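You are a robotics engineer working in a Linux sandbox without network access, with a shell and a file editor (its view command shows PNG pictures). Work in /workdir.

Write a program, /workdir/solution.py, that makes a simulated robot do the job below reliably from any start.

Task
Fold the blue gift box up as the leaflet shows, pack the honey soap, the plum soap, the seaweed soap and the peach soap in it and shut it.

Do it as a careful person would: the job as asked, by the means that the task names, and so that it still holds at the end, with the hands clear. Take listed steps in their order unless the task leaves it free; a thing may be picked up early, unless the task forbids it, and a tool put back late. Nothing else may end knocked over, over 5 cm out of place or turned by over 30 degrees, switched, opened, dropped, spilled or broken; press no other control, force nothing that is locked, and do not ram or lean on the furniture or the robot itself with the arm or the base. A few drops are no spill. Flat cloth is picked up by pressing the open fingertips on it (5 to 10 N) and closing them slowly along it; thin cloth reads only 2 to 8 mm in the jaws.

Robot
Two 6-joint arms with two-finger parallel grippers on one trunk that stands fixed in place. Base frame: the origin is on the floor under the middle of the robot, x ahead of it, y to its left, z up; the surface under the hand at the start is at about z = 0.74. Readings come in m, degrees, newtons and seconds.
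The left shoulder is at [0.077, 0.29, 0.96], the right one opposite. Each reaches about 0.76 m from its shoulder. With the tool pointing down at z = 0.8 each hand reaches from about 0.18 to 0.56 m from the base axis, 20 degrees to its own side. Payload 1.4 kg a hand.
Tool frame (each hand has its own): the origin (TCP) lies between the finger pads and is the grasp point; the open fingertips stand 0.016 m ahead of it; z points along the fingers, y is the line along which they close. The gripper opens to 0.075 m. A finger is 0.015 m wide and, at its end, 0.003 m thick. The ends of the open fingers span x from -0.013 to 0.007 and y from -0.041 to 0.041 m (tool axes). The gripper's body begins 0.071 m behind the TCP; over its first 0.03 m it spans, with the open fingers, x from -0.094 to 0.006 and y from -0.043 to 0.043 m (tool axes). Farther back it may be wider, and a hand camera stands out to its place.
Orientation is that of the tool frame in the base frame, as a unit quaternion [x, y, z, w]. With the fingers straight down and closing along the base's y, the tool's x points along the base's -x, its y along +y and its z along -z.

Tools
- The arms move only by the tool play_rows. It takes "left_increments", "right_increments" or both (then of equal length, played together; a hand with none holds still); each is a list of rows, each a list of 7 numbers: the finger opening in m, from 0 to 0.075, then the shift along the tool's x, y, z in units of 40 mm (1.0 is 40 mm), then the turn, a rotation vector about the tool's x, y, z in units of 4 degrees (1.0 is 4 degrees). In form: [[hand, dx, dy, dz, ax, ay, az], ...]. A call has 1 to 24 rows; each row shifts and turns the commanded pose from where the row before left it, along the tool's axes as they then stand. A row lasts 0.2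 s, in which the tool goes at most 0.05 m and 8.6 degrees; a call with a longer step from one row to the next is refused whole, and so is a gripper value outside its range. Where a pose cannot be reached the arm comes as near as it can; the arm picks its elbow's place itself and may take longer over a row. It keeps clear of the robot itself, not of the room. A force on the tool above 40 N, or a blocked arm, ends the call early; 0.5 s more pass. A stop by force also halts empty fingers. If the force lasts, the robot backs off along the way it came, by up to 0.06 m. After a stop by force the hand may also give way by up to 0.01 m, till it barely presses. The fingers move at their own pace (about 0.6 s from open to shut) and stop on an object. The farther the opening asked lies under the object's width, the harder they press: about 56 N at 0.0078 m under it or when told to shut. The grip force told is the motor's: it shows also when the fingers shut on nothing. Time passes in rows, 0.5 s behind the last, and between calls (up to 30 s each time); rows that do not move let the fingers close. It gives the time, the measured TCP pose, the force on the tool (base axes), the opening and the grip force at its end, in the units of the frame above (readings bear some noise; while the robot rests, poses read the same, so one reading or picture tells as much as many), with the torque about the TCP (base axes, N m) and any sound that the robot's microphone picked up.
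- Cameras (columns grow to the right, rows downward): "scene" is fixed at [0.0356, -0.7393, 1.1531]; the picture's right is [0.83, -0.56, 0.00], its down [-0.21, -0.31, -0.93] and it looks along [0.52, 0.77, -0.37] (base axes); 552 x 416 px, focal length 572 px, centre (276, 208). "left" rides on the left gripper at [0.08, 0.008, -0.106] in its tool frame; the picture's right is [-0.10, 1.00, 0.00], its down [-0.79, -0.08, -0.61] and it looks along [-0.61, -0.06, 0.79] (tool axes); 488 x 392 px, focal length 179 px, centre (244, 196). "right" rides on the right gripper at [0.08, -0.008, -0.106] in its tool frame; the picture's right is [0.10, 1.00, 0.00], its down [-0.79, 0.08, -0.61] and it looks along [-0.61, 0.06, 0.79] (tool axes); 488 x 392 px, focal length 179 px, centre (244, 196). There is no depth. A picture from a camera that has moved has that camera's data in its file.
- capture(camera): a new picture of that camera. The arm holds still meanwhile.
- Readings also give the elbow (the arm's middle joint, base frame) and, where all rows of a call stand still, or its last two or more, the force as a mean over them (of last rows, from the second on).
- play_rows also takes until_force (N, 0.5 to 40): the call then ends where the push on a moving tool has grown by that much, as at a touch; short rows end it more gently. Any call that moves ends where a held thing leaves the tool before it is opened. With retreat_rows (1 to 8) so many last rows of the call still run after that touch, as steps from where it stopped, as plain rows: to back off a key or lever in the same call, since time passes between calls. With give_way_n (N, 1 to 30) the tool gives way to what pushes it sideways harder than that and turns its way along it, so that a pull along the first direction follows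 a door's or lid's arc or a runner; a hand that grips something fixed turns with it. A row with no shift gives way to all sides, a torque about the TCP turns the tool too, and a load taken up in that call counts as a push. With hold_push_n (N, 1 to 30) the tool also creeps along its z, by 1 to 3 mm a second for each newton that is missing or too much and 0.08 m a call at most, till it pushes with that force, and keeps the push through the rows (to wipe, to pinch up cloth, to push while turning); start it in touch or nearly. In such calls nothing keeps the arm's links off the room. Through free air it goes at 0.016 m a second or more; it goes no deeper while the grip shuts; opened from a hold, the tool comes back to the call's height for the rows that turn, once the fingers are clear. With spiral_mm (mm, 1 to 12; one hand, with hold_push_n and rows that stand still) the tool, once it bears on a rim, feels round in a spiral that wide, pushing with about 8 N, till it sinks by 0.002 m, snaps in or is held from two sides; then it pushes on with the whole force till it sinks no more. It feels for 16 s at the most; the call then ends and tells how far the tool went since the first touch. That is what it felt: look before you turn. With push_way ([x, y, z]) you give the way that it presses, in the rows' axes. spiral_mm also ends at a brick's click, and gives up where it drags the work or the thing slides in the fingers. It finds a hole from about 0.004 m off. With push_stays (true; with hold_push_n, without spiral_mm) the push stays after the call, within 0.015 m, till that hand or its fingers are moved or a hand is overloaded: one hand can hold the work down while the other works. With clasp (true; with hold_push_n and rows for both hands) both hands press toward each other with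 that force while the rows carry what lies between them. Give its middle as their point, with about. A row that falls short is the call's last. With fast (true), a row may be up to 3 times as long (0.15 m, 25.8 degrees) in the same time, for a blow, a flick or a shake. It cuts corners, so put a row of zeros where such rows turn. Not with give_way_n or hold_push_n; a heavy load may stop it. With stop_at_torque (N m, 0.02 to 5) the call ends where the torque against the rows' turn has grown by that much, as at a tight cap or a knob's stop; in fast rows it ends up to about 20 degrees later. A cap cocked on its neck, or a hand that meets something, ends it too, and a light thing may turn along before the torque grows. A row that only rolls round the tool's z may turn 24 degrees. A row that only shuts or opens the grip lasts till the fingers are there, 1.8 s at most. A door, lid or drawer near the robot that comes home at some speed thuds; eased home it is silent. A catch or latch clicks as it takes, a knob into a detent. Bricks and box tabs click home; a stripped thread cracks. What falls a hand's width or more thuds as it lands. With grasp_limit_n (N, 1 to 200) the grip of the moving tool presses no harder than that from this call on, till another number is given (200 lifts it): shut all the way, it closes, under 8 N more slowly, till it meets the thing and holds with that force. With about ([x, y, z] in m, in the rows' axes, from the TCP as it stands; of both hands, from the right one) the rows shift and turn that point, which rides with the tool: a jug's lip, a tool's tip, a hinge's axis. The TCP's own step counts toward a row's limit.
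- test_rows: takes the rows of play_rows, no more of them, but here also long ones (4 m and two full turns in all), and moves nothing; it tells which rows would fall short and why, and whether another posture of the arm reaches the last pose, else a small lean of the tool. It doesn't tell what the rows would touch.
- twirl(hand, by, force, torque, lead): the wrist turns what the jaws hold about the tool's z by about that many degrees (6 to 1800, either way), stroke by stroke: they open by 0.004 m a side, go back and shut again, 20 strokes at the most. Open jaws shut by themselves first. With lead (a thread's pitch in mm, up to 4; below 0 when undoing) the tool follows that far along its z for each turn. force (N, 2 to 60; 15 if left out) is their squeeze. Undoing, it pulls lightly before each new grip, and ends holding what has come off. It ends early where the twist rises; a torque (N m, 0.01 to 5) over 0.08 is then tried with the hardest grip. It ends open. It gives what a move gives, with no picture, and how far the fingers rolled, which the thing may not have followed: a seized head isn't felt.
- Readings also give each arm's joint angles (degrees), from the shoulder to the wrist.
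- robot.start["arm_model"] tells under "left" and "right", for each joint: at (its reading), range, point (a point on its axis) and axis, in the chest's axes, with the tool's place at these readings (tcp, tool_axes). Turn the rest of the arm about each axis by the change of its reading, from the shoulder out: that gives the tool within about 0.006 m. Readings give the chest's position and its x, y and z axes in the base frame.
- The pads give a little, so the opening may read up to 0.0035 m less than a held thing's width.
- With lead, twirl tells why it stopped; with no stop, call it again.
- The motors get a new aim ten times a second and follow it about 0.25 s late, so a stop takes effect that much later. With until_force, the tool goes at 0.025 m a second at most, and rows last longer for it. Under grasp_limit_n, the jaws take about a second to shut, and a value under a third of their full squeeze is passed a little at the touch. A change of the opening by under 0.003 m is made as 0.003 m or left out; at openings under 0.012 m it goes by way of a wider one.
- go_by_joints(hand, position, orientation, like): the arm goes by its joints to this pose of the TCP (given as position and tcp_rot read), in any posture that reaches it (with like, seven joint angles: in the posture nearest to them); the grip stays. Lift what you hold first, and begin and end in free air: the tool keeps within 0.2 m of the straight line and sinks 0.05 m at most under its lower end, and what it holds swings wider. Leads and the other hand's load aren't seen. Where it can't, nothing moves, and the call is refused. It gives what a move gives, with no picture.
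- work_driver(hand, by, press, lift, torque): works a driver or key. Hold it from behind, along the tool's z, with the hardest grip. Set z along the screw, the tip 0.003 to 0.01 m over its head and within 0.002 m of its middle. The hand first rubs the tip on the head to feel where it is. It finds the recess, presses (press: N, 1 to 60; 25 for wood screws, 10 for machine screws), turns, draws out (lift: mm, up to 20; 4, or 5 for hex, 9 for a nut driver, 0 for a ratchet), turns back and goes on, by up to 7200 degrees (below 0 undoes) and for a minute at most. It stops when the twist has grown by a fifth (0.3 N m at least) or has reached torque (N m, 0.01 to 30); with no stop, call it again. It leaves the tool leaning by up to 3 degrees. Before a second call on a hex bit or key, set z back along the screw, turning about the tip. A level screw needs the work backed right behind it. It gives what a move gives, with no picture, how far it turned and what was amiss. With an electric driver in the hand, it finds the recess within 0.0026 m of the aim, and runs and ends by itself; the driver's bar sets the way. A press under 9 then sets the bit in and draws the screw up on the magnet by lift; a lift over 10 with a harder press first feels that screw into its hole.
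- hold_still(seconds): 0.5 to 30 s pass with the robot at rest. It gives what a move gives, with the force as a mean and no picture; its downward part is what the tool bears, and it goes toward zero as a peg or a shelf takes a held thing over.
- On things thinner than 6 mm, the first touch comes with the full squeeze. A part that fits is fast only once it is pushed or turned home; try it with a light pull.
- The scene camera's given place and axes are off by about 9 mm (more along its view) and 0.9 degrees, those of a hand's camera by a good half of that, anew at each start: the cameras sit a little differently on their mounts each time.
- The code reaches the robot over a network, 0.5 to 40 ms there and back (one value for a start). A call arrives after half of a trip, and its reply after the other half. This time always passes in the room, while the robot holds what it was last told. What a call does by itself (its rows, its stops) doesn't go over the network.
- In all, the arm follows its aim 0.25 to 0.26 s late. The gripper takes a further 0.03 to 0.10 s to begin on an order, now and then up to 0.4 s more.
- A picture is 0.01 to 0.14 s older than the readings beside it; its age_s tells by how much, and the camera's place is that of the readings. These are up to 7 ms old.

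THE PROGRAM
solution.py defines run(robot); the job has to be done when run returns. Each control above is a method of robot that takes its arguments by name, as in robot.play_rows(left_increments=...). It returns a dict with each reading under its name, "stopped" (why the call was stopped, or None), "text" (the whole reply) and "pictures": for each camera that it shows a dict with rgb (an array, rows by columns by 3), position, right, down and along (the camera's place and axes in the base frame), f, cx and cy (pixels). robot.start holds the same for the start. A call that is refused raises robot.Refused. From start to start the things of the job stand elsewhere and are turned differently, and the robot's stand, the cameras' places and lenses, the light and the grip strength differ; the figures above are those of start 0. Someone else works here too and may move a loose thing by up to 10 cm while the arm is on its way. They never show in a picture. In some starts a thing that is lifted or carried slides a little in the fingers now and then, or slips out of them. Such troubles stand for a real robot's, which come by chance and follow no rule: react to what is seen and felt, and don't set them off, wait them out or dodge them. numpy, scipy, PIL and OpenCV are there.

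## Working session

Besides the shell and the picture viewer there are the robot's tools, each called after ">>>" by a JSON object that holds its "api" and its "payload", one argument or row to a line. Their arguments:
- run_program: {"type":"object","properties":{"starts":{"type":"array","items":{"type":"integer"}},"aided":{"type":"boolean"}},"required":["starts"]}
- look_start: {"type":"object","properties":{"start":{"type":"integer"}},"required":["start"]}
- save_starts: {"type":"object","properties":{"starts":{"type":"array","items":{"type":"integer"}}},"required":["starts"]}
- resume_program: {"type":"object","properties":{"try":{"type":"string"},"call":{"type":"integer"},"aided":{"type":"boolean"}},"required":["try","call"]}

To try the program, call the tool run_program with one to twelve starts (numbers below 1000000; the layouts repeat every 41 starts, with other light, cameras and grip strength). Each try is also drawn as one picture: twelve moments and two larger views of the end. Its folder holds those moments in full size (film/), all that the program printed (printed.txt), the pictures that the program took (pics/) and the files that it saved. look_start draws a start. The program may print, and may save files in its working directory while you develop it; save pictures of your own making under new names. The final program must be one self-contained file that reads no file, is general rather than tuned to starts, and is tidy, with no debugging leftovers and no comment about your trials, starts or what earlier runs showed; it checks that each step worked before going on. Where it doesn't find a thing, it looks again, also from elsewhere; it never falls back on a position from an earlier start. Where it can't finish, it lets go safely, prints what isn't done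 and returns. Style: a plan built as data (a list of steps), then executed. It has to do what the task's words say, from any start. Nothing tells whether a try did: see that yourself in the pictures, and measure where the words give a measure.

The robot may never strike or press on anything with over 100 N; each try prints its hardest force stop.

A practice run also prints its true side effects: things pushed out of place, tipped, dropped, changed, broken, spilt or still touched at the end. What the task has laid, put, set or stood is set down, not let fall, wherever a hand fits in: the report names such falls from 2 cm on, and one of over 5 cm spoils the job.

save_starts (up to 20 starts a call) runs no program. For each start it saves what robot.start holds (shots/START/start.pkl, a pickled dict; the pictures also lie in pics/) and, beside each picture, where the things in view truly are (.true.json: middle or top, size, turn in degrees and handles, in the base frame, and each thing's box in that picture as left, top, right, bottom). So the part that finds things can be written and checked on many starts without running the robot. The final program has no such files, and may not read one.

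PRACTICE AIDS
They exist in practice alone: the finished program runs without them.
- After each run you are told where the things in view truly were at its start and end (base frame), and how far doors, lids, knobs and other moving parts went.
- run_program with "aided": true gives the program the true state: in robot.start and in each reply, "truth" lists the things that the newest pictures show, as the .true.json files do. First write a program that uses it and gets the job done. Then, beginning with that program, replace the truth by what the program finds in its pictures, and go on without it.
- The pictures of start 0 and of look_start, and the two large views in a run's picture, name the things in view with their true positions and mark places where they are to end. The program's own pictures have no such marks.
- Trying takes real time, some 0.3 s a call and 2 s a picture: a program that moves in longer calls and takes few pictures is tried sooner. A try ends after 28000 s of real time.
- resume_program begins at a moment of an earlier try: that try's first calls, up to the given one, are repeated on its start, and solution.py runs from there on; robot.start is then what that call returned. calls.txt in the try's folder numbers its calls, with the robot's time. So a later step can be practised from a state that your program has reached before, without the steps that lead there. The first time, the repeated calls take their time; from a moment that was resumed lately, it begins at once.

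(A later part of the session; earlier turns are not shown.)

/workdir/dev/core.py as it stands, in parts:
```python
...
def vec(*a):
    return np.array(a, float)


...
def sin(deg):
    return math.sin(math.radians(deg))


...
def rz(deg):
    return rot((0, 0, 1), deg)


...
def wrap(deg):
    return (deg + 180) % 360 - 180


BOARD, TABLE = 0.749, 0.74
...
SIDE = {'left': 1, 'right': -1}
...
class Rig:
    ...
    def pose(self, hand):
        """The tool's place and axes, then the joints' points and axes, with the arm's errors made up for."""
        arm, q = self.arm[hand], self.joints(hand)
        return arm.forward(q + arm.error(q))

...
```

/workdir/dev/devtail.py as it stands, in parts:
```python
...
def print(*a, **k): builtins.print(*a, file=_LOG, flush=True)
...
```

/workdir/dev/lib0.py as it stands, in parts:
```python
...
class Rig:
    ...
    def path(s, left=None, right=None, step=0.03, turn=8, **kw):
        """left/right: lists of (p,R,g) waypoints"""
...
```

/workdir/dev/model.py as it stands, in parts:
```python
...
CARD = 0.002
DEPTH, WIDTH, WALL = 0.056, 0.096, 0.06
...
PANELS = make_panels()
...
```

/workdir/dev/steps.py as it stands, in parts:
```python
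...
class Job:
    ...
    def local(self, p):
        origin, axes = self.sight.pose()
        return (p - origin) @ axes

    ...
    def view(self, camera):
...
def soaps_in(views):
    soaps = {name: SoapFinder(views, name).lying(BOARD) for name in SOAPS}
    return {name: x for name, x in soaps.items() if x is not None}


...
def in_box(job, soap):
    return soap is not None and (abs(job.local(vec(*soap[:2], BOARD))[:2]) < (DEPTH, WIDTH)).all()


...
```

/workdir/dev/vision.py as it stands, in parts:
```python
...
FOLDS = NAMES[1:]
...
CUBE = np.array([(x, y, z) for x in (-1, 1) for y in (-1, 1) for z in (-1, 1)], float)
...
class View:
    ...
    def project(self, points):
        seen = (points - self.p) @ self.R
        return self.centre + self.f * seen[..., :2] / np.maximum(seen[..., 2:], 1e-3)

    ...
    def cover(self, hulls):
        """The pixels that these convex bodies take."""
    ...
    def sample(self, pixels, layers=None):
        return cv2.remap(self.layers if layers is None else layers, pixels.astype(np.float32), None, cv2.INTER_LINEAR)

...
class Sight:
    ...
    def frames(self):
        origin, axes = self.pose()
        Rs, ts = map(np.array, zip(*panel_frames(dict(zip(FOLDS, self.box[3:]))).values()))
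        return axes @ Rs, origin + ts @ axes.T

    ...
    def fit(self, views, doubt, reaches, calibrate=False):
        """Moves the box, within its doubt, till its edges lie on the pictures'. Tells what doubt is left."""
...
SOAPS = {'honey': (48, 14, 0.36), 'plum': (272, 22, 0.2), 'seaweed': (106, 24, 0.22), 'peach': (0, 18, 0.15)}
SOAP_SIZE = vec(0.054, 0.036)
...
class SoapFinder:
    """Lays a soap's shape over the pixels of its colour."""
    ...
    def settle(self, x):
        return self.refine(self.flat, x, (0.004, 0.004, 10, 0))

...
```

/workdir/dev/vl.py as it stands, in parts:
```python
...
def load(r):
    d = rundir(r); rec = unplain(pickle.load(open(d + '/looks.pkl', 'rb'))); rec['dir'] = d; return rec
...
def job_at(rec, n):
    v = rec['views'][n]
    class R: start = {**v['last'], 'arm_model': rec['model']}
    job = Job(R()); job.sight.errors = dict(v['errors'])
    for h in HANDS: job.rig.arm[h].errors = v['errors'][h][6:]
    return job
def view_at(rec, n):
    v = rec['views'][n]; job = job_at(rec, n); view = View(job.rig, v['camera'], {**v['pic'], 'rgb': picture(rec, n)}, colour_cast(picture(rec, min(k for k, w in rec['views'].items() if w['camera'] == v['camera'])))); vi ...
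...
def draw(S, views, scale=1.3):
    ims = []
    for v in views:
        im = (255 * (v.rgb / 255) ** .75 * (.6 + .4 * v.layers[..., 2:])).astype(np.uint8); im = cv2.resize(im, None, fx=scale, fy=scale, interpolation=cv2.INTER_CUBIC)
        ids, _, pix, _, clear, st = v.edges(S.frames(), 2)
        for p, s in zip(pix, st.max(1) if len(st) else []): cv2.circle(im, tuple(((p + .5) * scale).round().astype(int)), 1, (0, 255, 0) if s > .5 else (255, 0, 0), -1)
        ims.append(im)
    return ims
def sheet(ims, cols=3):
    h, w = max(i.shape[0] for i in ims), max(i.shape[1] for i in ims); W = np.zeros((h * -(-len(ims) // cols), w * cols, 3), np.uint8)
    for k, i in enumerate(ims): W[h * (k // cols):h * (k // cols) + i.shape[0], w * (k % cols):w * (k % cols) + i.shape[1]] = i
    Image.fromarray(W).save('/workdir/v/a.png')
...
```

View /workdir/v/a.png

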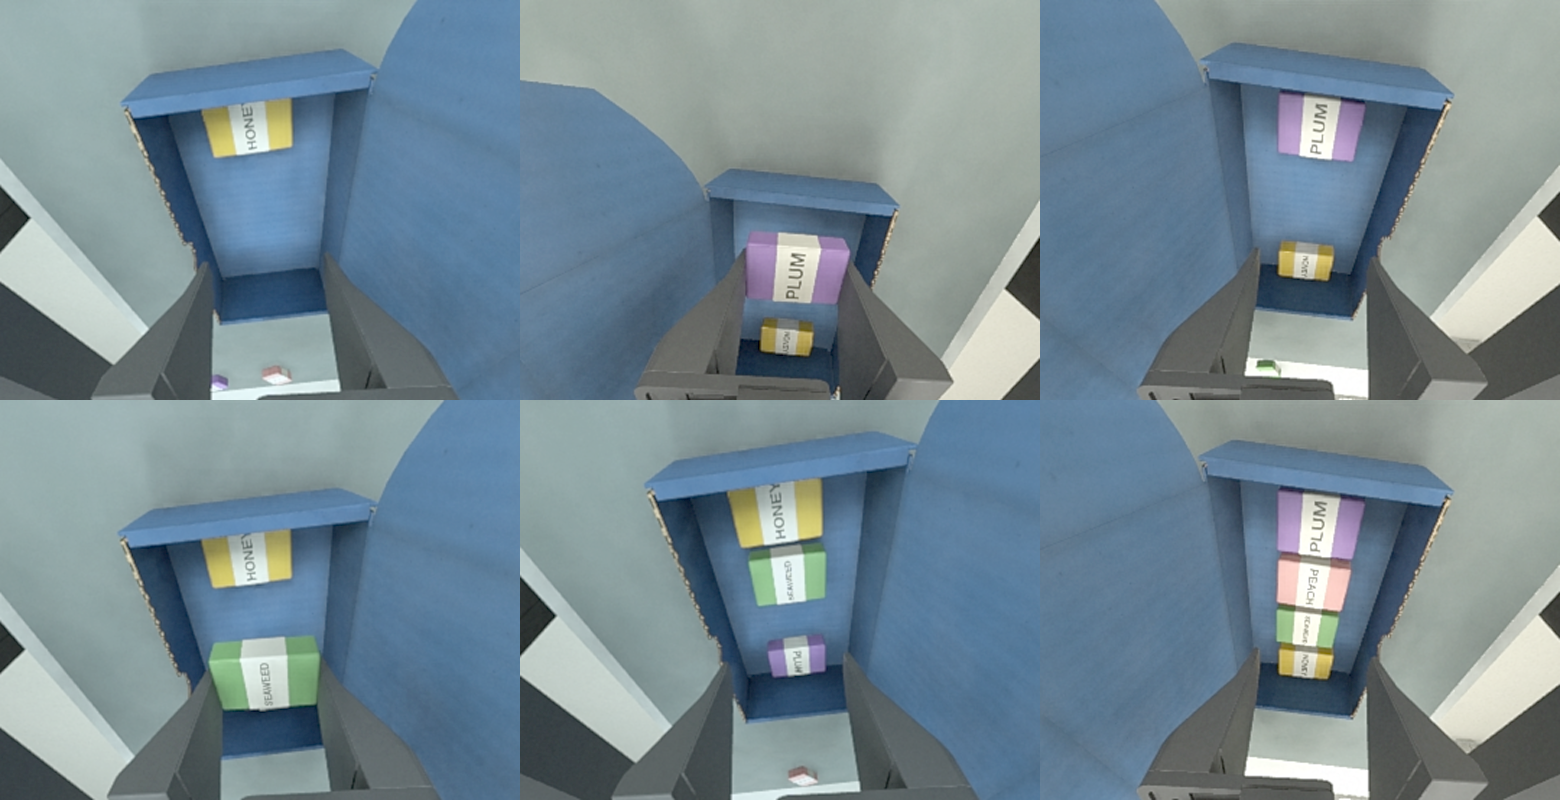

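```bash
cd /workdir; cat dev/vl.py; cat dev/soaptest.py
```

```text
"""vl.py run call [call..]: draws the model after the look that ended at that call; exec for rebuild()"""
import sys, glob, pickle, numpy as np
from PIL import Image
exec(''.join(open('/workdir/dev/%s.py' % p).read() for p in ['core', 'model', 'vision', 'steps']))
_t = open('/workdir/dev/devtail.py').read(); exec(_t[_t.index('def fold_name'):_t.index('class Proxy')]); exec(_t[_t.index('def unplain'):_t.index('def caller')])
np.set_printoptions(precision=3, suppress=True, linewidth=200)
def rundir(r): return '/workdir/runs/' + r.strip('/') if glob.glob('/workdir/runs/' + r) else sorted(glob.glob('/workdir/runs/%s*' % r))[0] if r != 'last' else sorted(glob.glob('/workdir/runs/*'))[-1]
def load(r):
    d = rundir(r); rec = unplain(pickle.load(open(d + '/looks.pkl', 'rb'))); rec['dir'] = d; return rec
def picture(rec, n): return np.array(Image.open('%s/v%d.png' % (rec['dir'], n)).convert('RGB'))
def job_at(rec, n):
    v = rec['views'][n]
    class R: start = {**v['last'], 'arm_model': rec['model']}
    job = Job(R()); job.sight.errors = dict(v['errors'])
    for h in HANDS: job.rig.arm[h].errors = v['errors'][h][6:]
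    return job
def view_at(rec, n):
    v = rec['views'][n]; job = job_at(rec, n); view = View(job.rig, v['camera'], {**v['pic'], 'rgb': picture(rec, n)}, colour_cast(picture(rec, min(k for k, w in rec['views'].items() if w['camera'] == v['camera'])))); view.place(v['errors'][v['camera']]); view.mask_arms(); return view
def replay(rec, L):
    job = job_at(rec, L['n']); views = {c: view_at(rec, L['n'] - 2 + k) for k, c in enumerate(CAMERAS)}; job.view = views.get; job.sight.box = L['before'].copy(); return job, list(views.values())
def draw(S, views, scale=1.3):
    ims = []
    for v in views:
        im = (255 * (v.rgb / 255) ** .75 * (.6 + .4 * v.layers[..., 2:])).astype(np.uint8); im = cv2.resize(im, None, fx=scale, fy=scale, interpolation=cv2.INTER_CUBIC)
        ids, _, pix, _, clear, st = v.edges(S.frames(), 2)
        for p, s in zip(pix, st.max(1) if len(st) else []): cv2.circle(im, tuple(((p + .5) * scale).round().astype(int)), 1, (0, 255, 0) if s > .5 else (255, 0, 0), -1)
        ims.append(im)
    return ims
def sheet(ims, cols=3):
    h, w = max(i.shape[0] for i in ims), max(i.shape[1] for i in ims); W = np.zeros((h * -(-len(ims) // cols), w * cols, 3), np.uint8)
    for k, i in enumerate(ims): W[h * (k // cols):h * (k // cols) + i.shape[0], w * (k % cols):w * (k % cols) + i.shape[1]] = i
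    Image.fromarray(W).save('/workdir/v/a.png')
if __name__ == '__main__' and len(sys.argv) > 2 and sys.argv[0].endswith('vl.py'):
    rec = load(sys.argv[1]); ims = []
    for n in sys.argv[2:]:
        L = next(L for L in rec['looks'] if L['n'] == int(n)); job, views = replay(rec, L)
        try: job.look(L['folds'], **L['options'])
        except Trouble as e: print(e)
        print(n, job.sight.box[:3], {short(f): (round(job.sight[f]), round(L['truth'][f]) if f in L['truth'] else None) for f in FOLDS}); ims += draw(job.sight, views, 1.0)
    sheet(ims)
import os; os.environ['OMP_NUM_THREADS']='1'; os.environ['OPENBLAS_NUM_THREADS']='1'
exec(open('/workdir/dev/vl.py').read()); from multiprocessing import Pool; import time
cv2.setNumThreads(0)
def one(d):
    rec=load(os.path.basename(d)+'/'); out=[]; T=0; E=[]
    ns=[int(m)+1 for m in re.findall(r'm#(\d+) look_for_soaps',open(d+'/log.txt').read())]; ns=[n for n in ns if n in rec['views']]
    for i in range(0,len(ns)-2,3):
        t=time.process_time(); found=soaps_in([view_at(rec,n) for n in ns[i:i+3]]); T=max(T,time.process_time()-t); v=rec['views'][ns[i+2]]
        for name in SOAPS:
            t=v['T'].get(name+' soap'); x=found.get(name)
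            if t is None:
                if x is not None: out.append('%d:%s false %s'%(ns[i],name,x[:2]))
                continue
            c=t['centre']; own=c[1]*SIDE[v['camera']]>0
            if x is None:
                if own and abs(c[1])>.1: out.append('%d:%s missed %s'%(ns[i],name,c[:2]))
            else:
                e=np.linalg.norm(x[:2]-c[:2]); E.append(e)
                if e>(.025 if own else .06): out.append('%d:%s off %s/%s'%(ns[i],name,x[:2],c[:2]))
    return '%s %.1fs n%d %.3f %s'%(os.path.basename(d),T,len(E),np.median(E),'  '.join(out))
with Pool() as p: print('\n'.join(p.map(one,sorted(glob.glob('/workdir/runs/%s*'%sys.argv[1])))))
```

```bash
cd /workdir; cat > dev/rowtest.py <<'E'
import os; os.environ['OMP_NUM_THREADS']='1'; os.environ['OPENBLAS_NUM_THREADS']='1'
exec(open('/workdir/dev/vl.py').read()); from multiprocessing import Pool; import time
cv2.setNumThreads(0)
def one(d):
    try: rec=load(os.path.basename(d)+'/')
    except Exception: return []
    out=[]
    looks={L['n']-k for L in rec['looks'] for k in range(3)}
    ns=[int(m)+1 for m in re.findall(r'm#(\d+) stow',open(d+'/log.txt').read())]; ns=[n for n in ns if n in rec['views'] and n not in looks]
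    for n in ns:
        v=rec['views'][n]; hand=v['camera']; job=job_at(rec,n); view=view_at(rec,n); S=job.sight
        S.box=[L for L in rec['looks'] if L['n']<n][-1]['after'].copy()
        S.fit([view],np.r_[.005,.005,1.5,[2]*len(FOLDS)],(24,16,10,6,8,6,4,3))
        walls=[t+np.array(p[3])@R[:,:2].T for (k,p),R,t in zip(PANELS.items(),*S.frames()) if k in (hand+' outer',hand+' top')]
        view.layers[...,2]*=~view.cover(walls)
        b=v['T']['box']
        for name,x in soaps_in([view]).items():
            t=v['T'].get(name+' soap')
            if t is None or not in_box(job,x): continue
            x=SoapFinder([view],name).settle(vec(*x[:3],BOARD+CARD))[2]
            true=(vec(*t['centre'])-vec(*b['centre'][:2],BOARD))@rz(b['yaw']+90); p=job.local(vec(*x[:2],BOARD)); s=SIDE[hand]
            out.append((os.path.basename(d),n,name,true[1]*s*1000,(p[1]-true[1])*s*1000,(p[0]-true[0])*1000,wrap(2*(x[2]-S.box[2]))/2,wrap(2*(t['yaw']-b['yaw']-90))/2))
    return out
with Pool() as p: R=sum(p.map(one,sorted(glob.glob('/workdir/runs/%s*'%sys.argv[1]))),[])
A=np.array([r[3:] for r in R])
for lo,hi in ((40,90),(0,40),(-40,0),(-90,-40)):
    a=A[(A[:,0]>lo)&(A[:,0]<hi)]; print(lo,hi,len(a),'dy',np.percentile(a[:,1],[1,10,50,90,99]),'dx',np.percentile(a[:,2],[1,50,99]),'dyaw',np.percentile(a[:,3]-a[:,4],[1,10,50,90,99]),'yaw',np.percentile(a[:,4],[1,10,50,90,99]))
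for r in R:
    if r[3]>40 and (abs(r[4])>3 or abs(r[6]-r[7])>5): print(r[:3],np.array(r[3:]).round(1))
E
time python dev/rowtest.py 10
```

```text
40 90 224 dy [-4.086 -3.288 -1.087  1.915  2.733] dx [-1.034 -0.005  1.425] dyaw [-3.069 -1.428  0.05   1.513  3.529] yaw [-4.77 -2.    0.    1.    4.54]
0 40 111 dy [-12.935  -6.88   -3.792  -1.441   0.921] dx [-1.47   0.298  1.418] dyaw [-3.398 -2.148 -0.314  1.789  2.857] yaw [-2. -1.  0.  1.  3.]
-40 0 53 dy [-12.343  -9.619  -6.863  -3.309  -1.889] dx [-0.722  0.642  2.039] dyaw [-5.341 -3.698 -1.287  1.051  3.095] yaw [-0.48  0.    1.    2.    3.48]
-90 -40 168 dy [-15.797 -13.272  -4.291  -2.924  -1.881] dx [-1.459  0.228  1.514] dyaw [-3.492 -1.981 -0.122  1.811  3.812] yaw [-5.  -1.   0.   1.3  5. ]
('100_start22', 471, 'plum') [65.  -3.  -0.7  0.  -1. ]
('100_start23', 450, 'plum') [61.1 -3.1  0.2 -1.1 -1. ]
('100_start24', 538, 'plum') [59.  -3.4 -0.3 -0.8 -1. ]
('100_start27', 442, 'plum') [63.  -3.5 -0.9 -1.3 -1. ]
('100_start28', 407, 'plum') [59.  -3.1 -0.4 -0.1 -1. ]
('101_start124', 414, 'plum') [62.  -3.3 -0.3 -0.6  0. ]
('101_start168', 403, 'plum') [65.   3.1 -1.  -0.3 -2. ]
('101_start213', 438, 'plum') [60.1 -3.9 -0.3 -1.9 -2. ]
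('101_start213', 489, 'plum') [60.2 -3.4 -0.3 -2.3 -3. ]
('101_start255', 372, 'honey') [60.2 -3.2 -0.3  0.5  1. ]
('101_start255', 420, 'honey') [60.2 -3.1 -0.6  1.9  1. ]
('101_start333', 406, 'plum') [63.1 -3.9  0.  -1.7 -1. ]
('101_start379', 372, 'honey') [62.  -3.3 -0.5  0.4  0. ]
('101_start379', 444, 'plum') [65.  -3.3  0.6  0.6  0. ]
('101_start422', 399, 'plum') [59.  -4.3 -0.1 -1.4 -1. ]
('101_start422', 449, 'plum') [59.  -4.1 -0.9 -0.  -1. ]
('101_start552', 407, 'plum') [58.1 -3.3 -0.1 -1.   0. ]
('101_start594', 409, 'plum') [65.  -3.1  0.7 -0.5  0. ]
('102_start1042', 407, 'honey') [61.  -3.3  0.6  2.   1. ]
('102_start289', 457, 'plum') [66.  -3.6  0.4  0.1 -1. ]
('102_start700', 424, 'plum') [61.  -4.4 -0.3 -0.4 -1. ]
('102_start700', 473, 'plum') [61.  -3.1  0.7 -0.3 -1. ]
('102_start786', 465, 'plum') [60.  -3.6  0.2 -1.6  0. ]
('102_start786', 514, 'plum') [60.  -3.5 -0.5 -2.4  0. ]
('102_start874', 497, 'plum') [65.  -3.6 -0.  -0.4 -1. ]
('105_start1170', 404, 'plum') [61.  -3.5 -0.3 -1.3 -2. ]
('105_start1212', 417, 'plum') [60.  -3.1  0.7  0.9  1. ]
('105_start1254', 461, 'honey') [63.  -3.9  0.4  1.4  0. ]
('105_start1296', 408, 'plum') [60.  -3.3  0.2 -1.3 -1. ]
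('105_start1381', 373, 'honey') [61.  -3.4 -0.1  2.3  2. ]
('105_start1423', 386, 'plum') [61.1 -3.7 -0.1  0.4  0. ]
('108_start2386', 445, 'plum') [54.1 -3.6  0.2 -0.9 -1. ]
('108_start2470', 436, 'plum') [64.  -3.4 -0.1 -0.3  0. ]
('108_start2974', 402, 'honey') [57.2 -3.3  0.1 -0.3 -3. ]
('109_start2974', 454, 'plum') [59.1 -3.2 -0.3 -4.  -2. ]
real	0m26.994s
user	0m49.886s
sys	0m0.358s
```

```bash
cd /workdir; python - <<'E'
exec(open('/workdir/dev/vl.py').read())
ims=[]
for r,n in (('101_start422/',399),('101_start168/',403),('102_start700/',473)):
    rec=load(r); v=rec['views'][n]; print([ (k,t['size'],t['centre'][2],t.get('foot_top_z')) for k,t in v['T'].items() if 'soap' in k][:2])
    hand=v['camera']; job=job_at(rec,n); view=view_at(rec,n); S=job.sight
    S.box=[L for L in rec['looks'] if L['n']<n][-1]['after'].copy()
    S.fit([view],np.r_[.005,.005,1.5,[2]*len(FOLDS)],(24,16,10,6,8,6,4,3))
    im=draw(S,[view],3)[0]; b=v['T']['box']
    for name in SOAPS:
        t=v['T'][name+' soap']; true=(vec(*t['centre'])-vec(*b['centre'][:2],BOARD))@rz(b['yaw']+90)
        o,A=S.pose(); P=view.project(o+(true+CUBE*(.027,.018,.009)@rz(t['yaw']-b['yaw']-90).T)@A.T)
        for p in P: cv2.circle(im,tuple(((p+.5)*3).round().astype(int)),3,(255,255,255),-1)
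    ims.append(im[60:800,480:1000])
sheet(ims)
E
```

```text
[('honey soap', [0.054, 0.036, 0.018], 0.76, [0.751, 0.769]), ('plum soap', [0.054, 0.036, 0.018], 0.76, [0.751, 0.769])]
[('honey soap', [0.054, 0.036, 0.018], 0.76, [0.751, 0.769]), ('plum soap', [0.054, 0.036, 0.018], 0.76, [0.751, 0.769])]
[('honey soap', [0.054, 0.036, 0.018], 0.76, [0.751, 0.769]), ('plum soap', [0.054, 0.036, 0.018], 0.76, [0.751, 0.769])]
```

View /workdir/v/a.png

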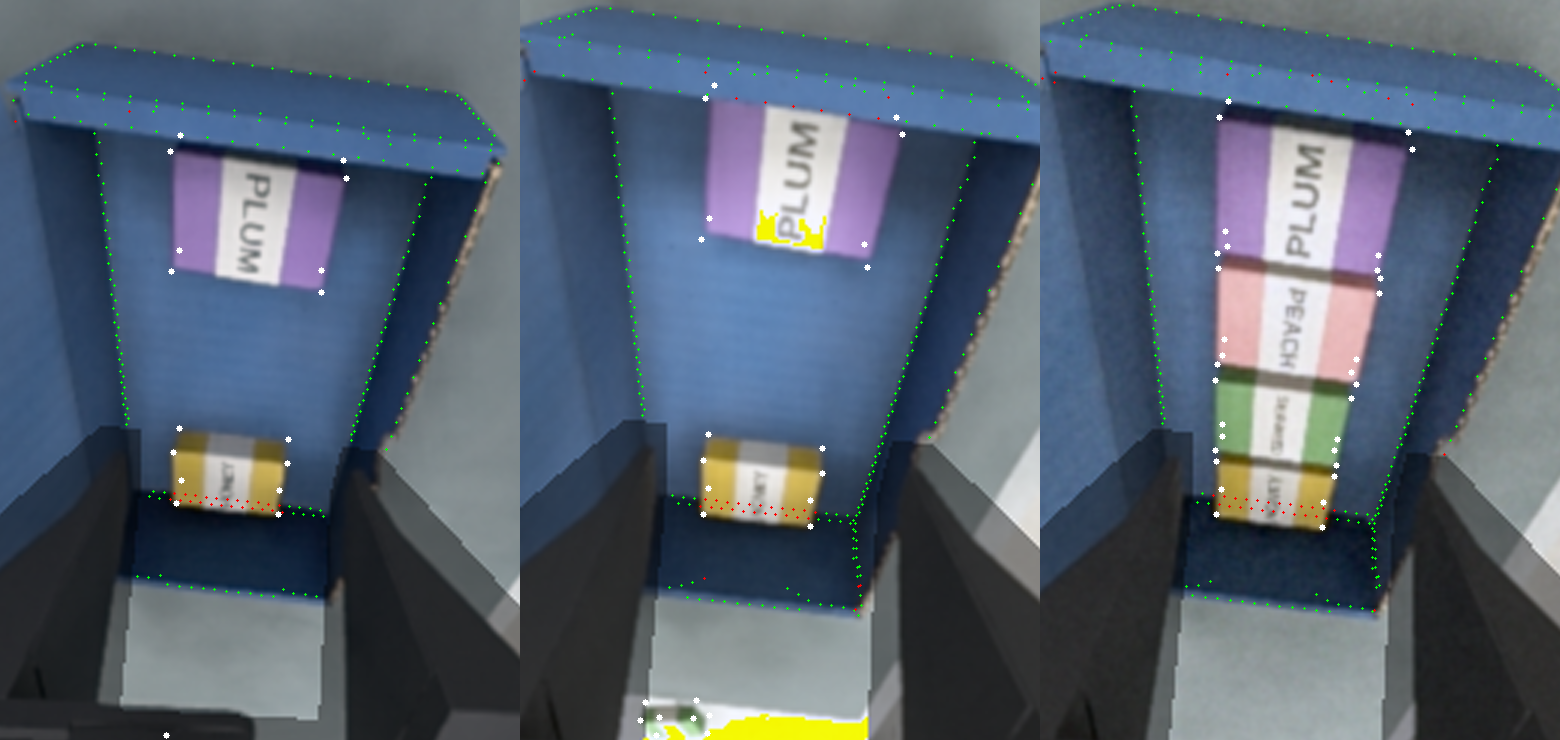

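```bash
cd /workdir; cat > dev/rowtest.py <<'E'
import os; os.environ['OMP_NUM_THREADS']='1'; os.environ['OPENBLAS_NUM_THREADS']='1'
exec(open('/workdir/dev/vl.py').read()); from multiprocessing import Pool; import time
cv2.setNumThreads(0)
TOPS = np.dstack(np.meshgrid(np.arange(-DEPTH, DEPTH, 0.001), np.arange(0, WIDTH, 0.0005), CARD + 0.018, indexing='ij'))
def row_end(job, hand, view):
    origin, axes = job.sight.pose()
    pixels, ends = view.project(origin + TOPS * (1, SIDE[hand], 1) @ axes.T), []
    for name in SOAPS:
        top = (view.sample(pixels, SoapFinder([view], name).evidence[0]) > 0).astype(np.uint8)
        edge = [line[hits.argmax()] for line, hits in zip(TOPS, cv2.morphologyEx(top, cv2.MORPH_OPEN, np.ones((5, 21)))) if hits.any()]
        if len(edge) > 22:
            x, y, _ = np.transpose(edge)
            ends.append((np.percentile(y, 80) + SOAP_SIZE[1], x.mean(), name))
    return max(ends, default=(0, 0, None))
def one(d):
    try: rec=load(os.path.basename(d)+'/')
    except Exception: return []
    out=[]
    looks={L['n']-k for L in rec['looks'] for k in range(3)}
    ns=[int(m)+1 for m in re.findall(r'm#(\d+) stow',open(d+'/log.txt').read())]; ns=[n for n in ns if n in rec['views'] and n not in looks]
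    for n in ns:
        v=rec['views'][n]; hand=v['camera']; job=job_at(rec,n); view=view_at(rec,n); S=job.sight
        S.box=[L for L in rec['looks'] if L['n']<n][-1]['after'].copy()
        S.fit([view],np.r_[.005,.005,1.5,[2]*len(FOLDS)],(24,16,10,6,8,6,4,3))
        b=v['T']['box']; y,x,name=row_end(job,hand,view); s=SIDE[hand]
        if name is None: print('none',d,n); continue
        t=v['T'].get(name+' soap')
        true=(vec(*t['centre'])-vec(*b['centre'][:2],BOARD))@rz(b['yaw']+90); ty=true[1]*s+.018+.027*abs(sin(t['yaw']-b['yaw']-90))
        out.append((os.path.basename(d),n,name,ty*1000,(y-ty)*1000,(x-true[0])*1000,y*1000))
    return out
with Pool() as p: R=sum(p.map(one,sorted(glob.glob('/workdir/runs/%s*'%sys.argv[1]))),[])
A=np.array([r[3:] for r in R]); print(len(A)); print(np.percentile(A,[0,1,10,50,90,99,100],axis=0).T)
for r in R:
    if abs(r[4])>2 or r[3]>85: print(r[:3],np.array(r[3:]).round(1))
E
time python dev/rowtest.py 1
```

```text
234
[[67.456 72.167 77.185 80.032 83.94  86.467 86.914]
 [-0.897 -0.503  0.105  1.456  2.475  4.169  4.727]
 [-1.962 -1.335 -0.738  0.13   1.002  1.81   2.129]
 [69.5   72.831 78.5   81.5   85.07  87.868 91.1  ]]
('100_start0', 371, 'honey') [80.5  2.   0.9 82.5]
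('100_start0', 445, 'plum') [79.   4.  -0.9 83. ]
('100_start23', 377, 'honey') [79.   3.   1.4 82. ]
('100_start24', 466, 'honey') [82.   2.5  0.9 84.5]
('100_start24', 490, 'plum') [77.5  2.   0.  79.5]
('100_start25', 399, 'honey') [77.   2.5  0.  79.5]
('100_start25', 423, 'plum') [83.5  2.5  1.  86. ]
('100_start27', 370, 'honey') [79.5  2.   0.1 81.5]
('100_start28', 383, 'honey') [83.5  2.5  0.  86. ]
('100_start28', 407, 'plum') [77.5  2.  -0.9 79.5]
('100_start29', 376, 'honey') [76.5  2.   0.9 78.5]
('100_start29', 448, 'plum') [80.5  4.5  0.  85. ]
('101_start168', 403, 'plum') [83.9  2.6 -0.9 86.5]
('101_start333', 333, 'honey') [80.  3.  1. 83.]
('101_start379', 396, 'plum') [83.   2.5 -0.6 85.5]
('101_start422', 375, 'honey') [79.6  2.4  1.  82. ]
('101_start422', 399, 'plum') [77.5  2.   0.3 79.5]
('101_start472', 385, 'honey') [79.   2.5  0.4 81.5]
('101_start518', 390, 'honey') [77.1  2.4 -0.1 79.5]
('101_start552', 333, 'honey') [79.   2.5 -0.1 81.5]
('101_start552', 359, 'plum') [75.  3. -0. 78.]
('101_start552', 407, 'plum') [76.1  2.4  0.  78.5]
('101_start594', 336, 'honey') [78.5  2.   0.9 80.5]
('102_start1000', 413, 'plum') [81.   2.5 -1.3 83.5]
('102_start615', 350, 'honey') [78.9  2.1  0.  81. ]
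('102_start700', 400, 'honey') [85.   2.  -0.5 87. ]
('102_start744', 445, 'honey') [79.   2.5  1.  81.5]
('102_start744', 539, 'plum') [79.   2.   1.7 81. ]
('102_start831', 457, 'plum') [79.   2.5 -0.2 81.5]
('102_start874', 424, 'honey') [81.   2.5  0.8 83.5]
('102_start916', 442, 'plum') [86.5  2.   0.2 88.5]
('102_start916', 494, 'plum') [86.9  0.7 -0.7 87.6]
('102_start958', 391, 'plum') [78.4  2.1 -0.2 80.5]
('103_start1042', 502, 'plum') [77.4  3.1 -0.2 80.5]
('104_start744', 532, 'plum') [77.5  4.2  0.5 81.7]
('105_start1125', 348, 'honey') [82.4  2.1  0.5 84.5]
('105_start1170', 356, 'plum') [78.5  3.  -0.9 81.5]
('105_start1212', 342, 'honey') [75.5  2.   0.9 77.5]
('105_start1212', 366, 'plum') [77.1  2.9  1.  80. ]
('105_start1296', 408, 'plum') [78.5  2.   0.  80.5]
('105_start1339', 397, 'plum') [78.5  2.   0.1 80.5]
('105_start1423', 362, 'honey') [79.   2.5  0.3 81.5]
('105_start1563', 331, 'honey') [83.   2.1  0.8 85.1]
('105_start1563', 404, 'plum') [85.6 -0.1  1.5 85.5]
('108_start2218', 423, 'plum') [85.5  1.5  0.2 87. ]
('108_start2218', 471, 'plum') [84.9  2.1  0.3 87. ]
('108_start2386', 386, 'plum') [67.5  2.   0.2 69.5]
('108_start2428', 477, 'plum') [72.   3.   0.5 75. ]
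('108_start2470', 364, 'honey') [84.   2.5 -0.2 86.5]
('108_start2554', 434, 'plum') [86.4  4.7 -2.  91.1]
('108_start2554', 458, 'honey') [86.3  0.6  0.8 86.9]
('108_start2554', 482, 'plum') [86.6  1.4  1.5 88. ]
('108_start2848', 355, 'plum') [79.6  2.4  0.1 82. ]
('108_start2890', 355, 'honey') [82.5  2.  -0.5 84.5]
('108_start2974', 426, 'plum') [82.9  2.1 -0.  85. ]
('108_start3100', 396, 'honey') [80.   2.5  0.  82.5]
('108_start3268', 467, 'plum') [81.   2.4 -0.4 83.4]
('109_start2974', 388, 'plum') [77.1  2.9 -0.  80. ]
('111_start2974', 386, 'plum') [76.4  3.1 -1.3 79.5]
('112_start2554', 371, 'honey') [78.1  2.4  0.1 80.5]
real	0m11.693s
user	0m22.548s
sys	0m0.240s
```

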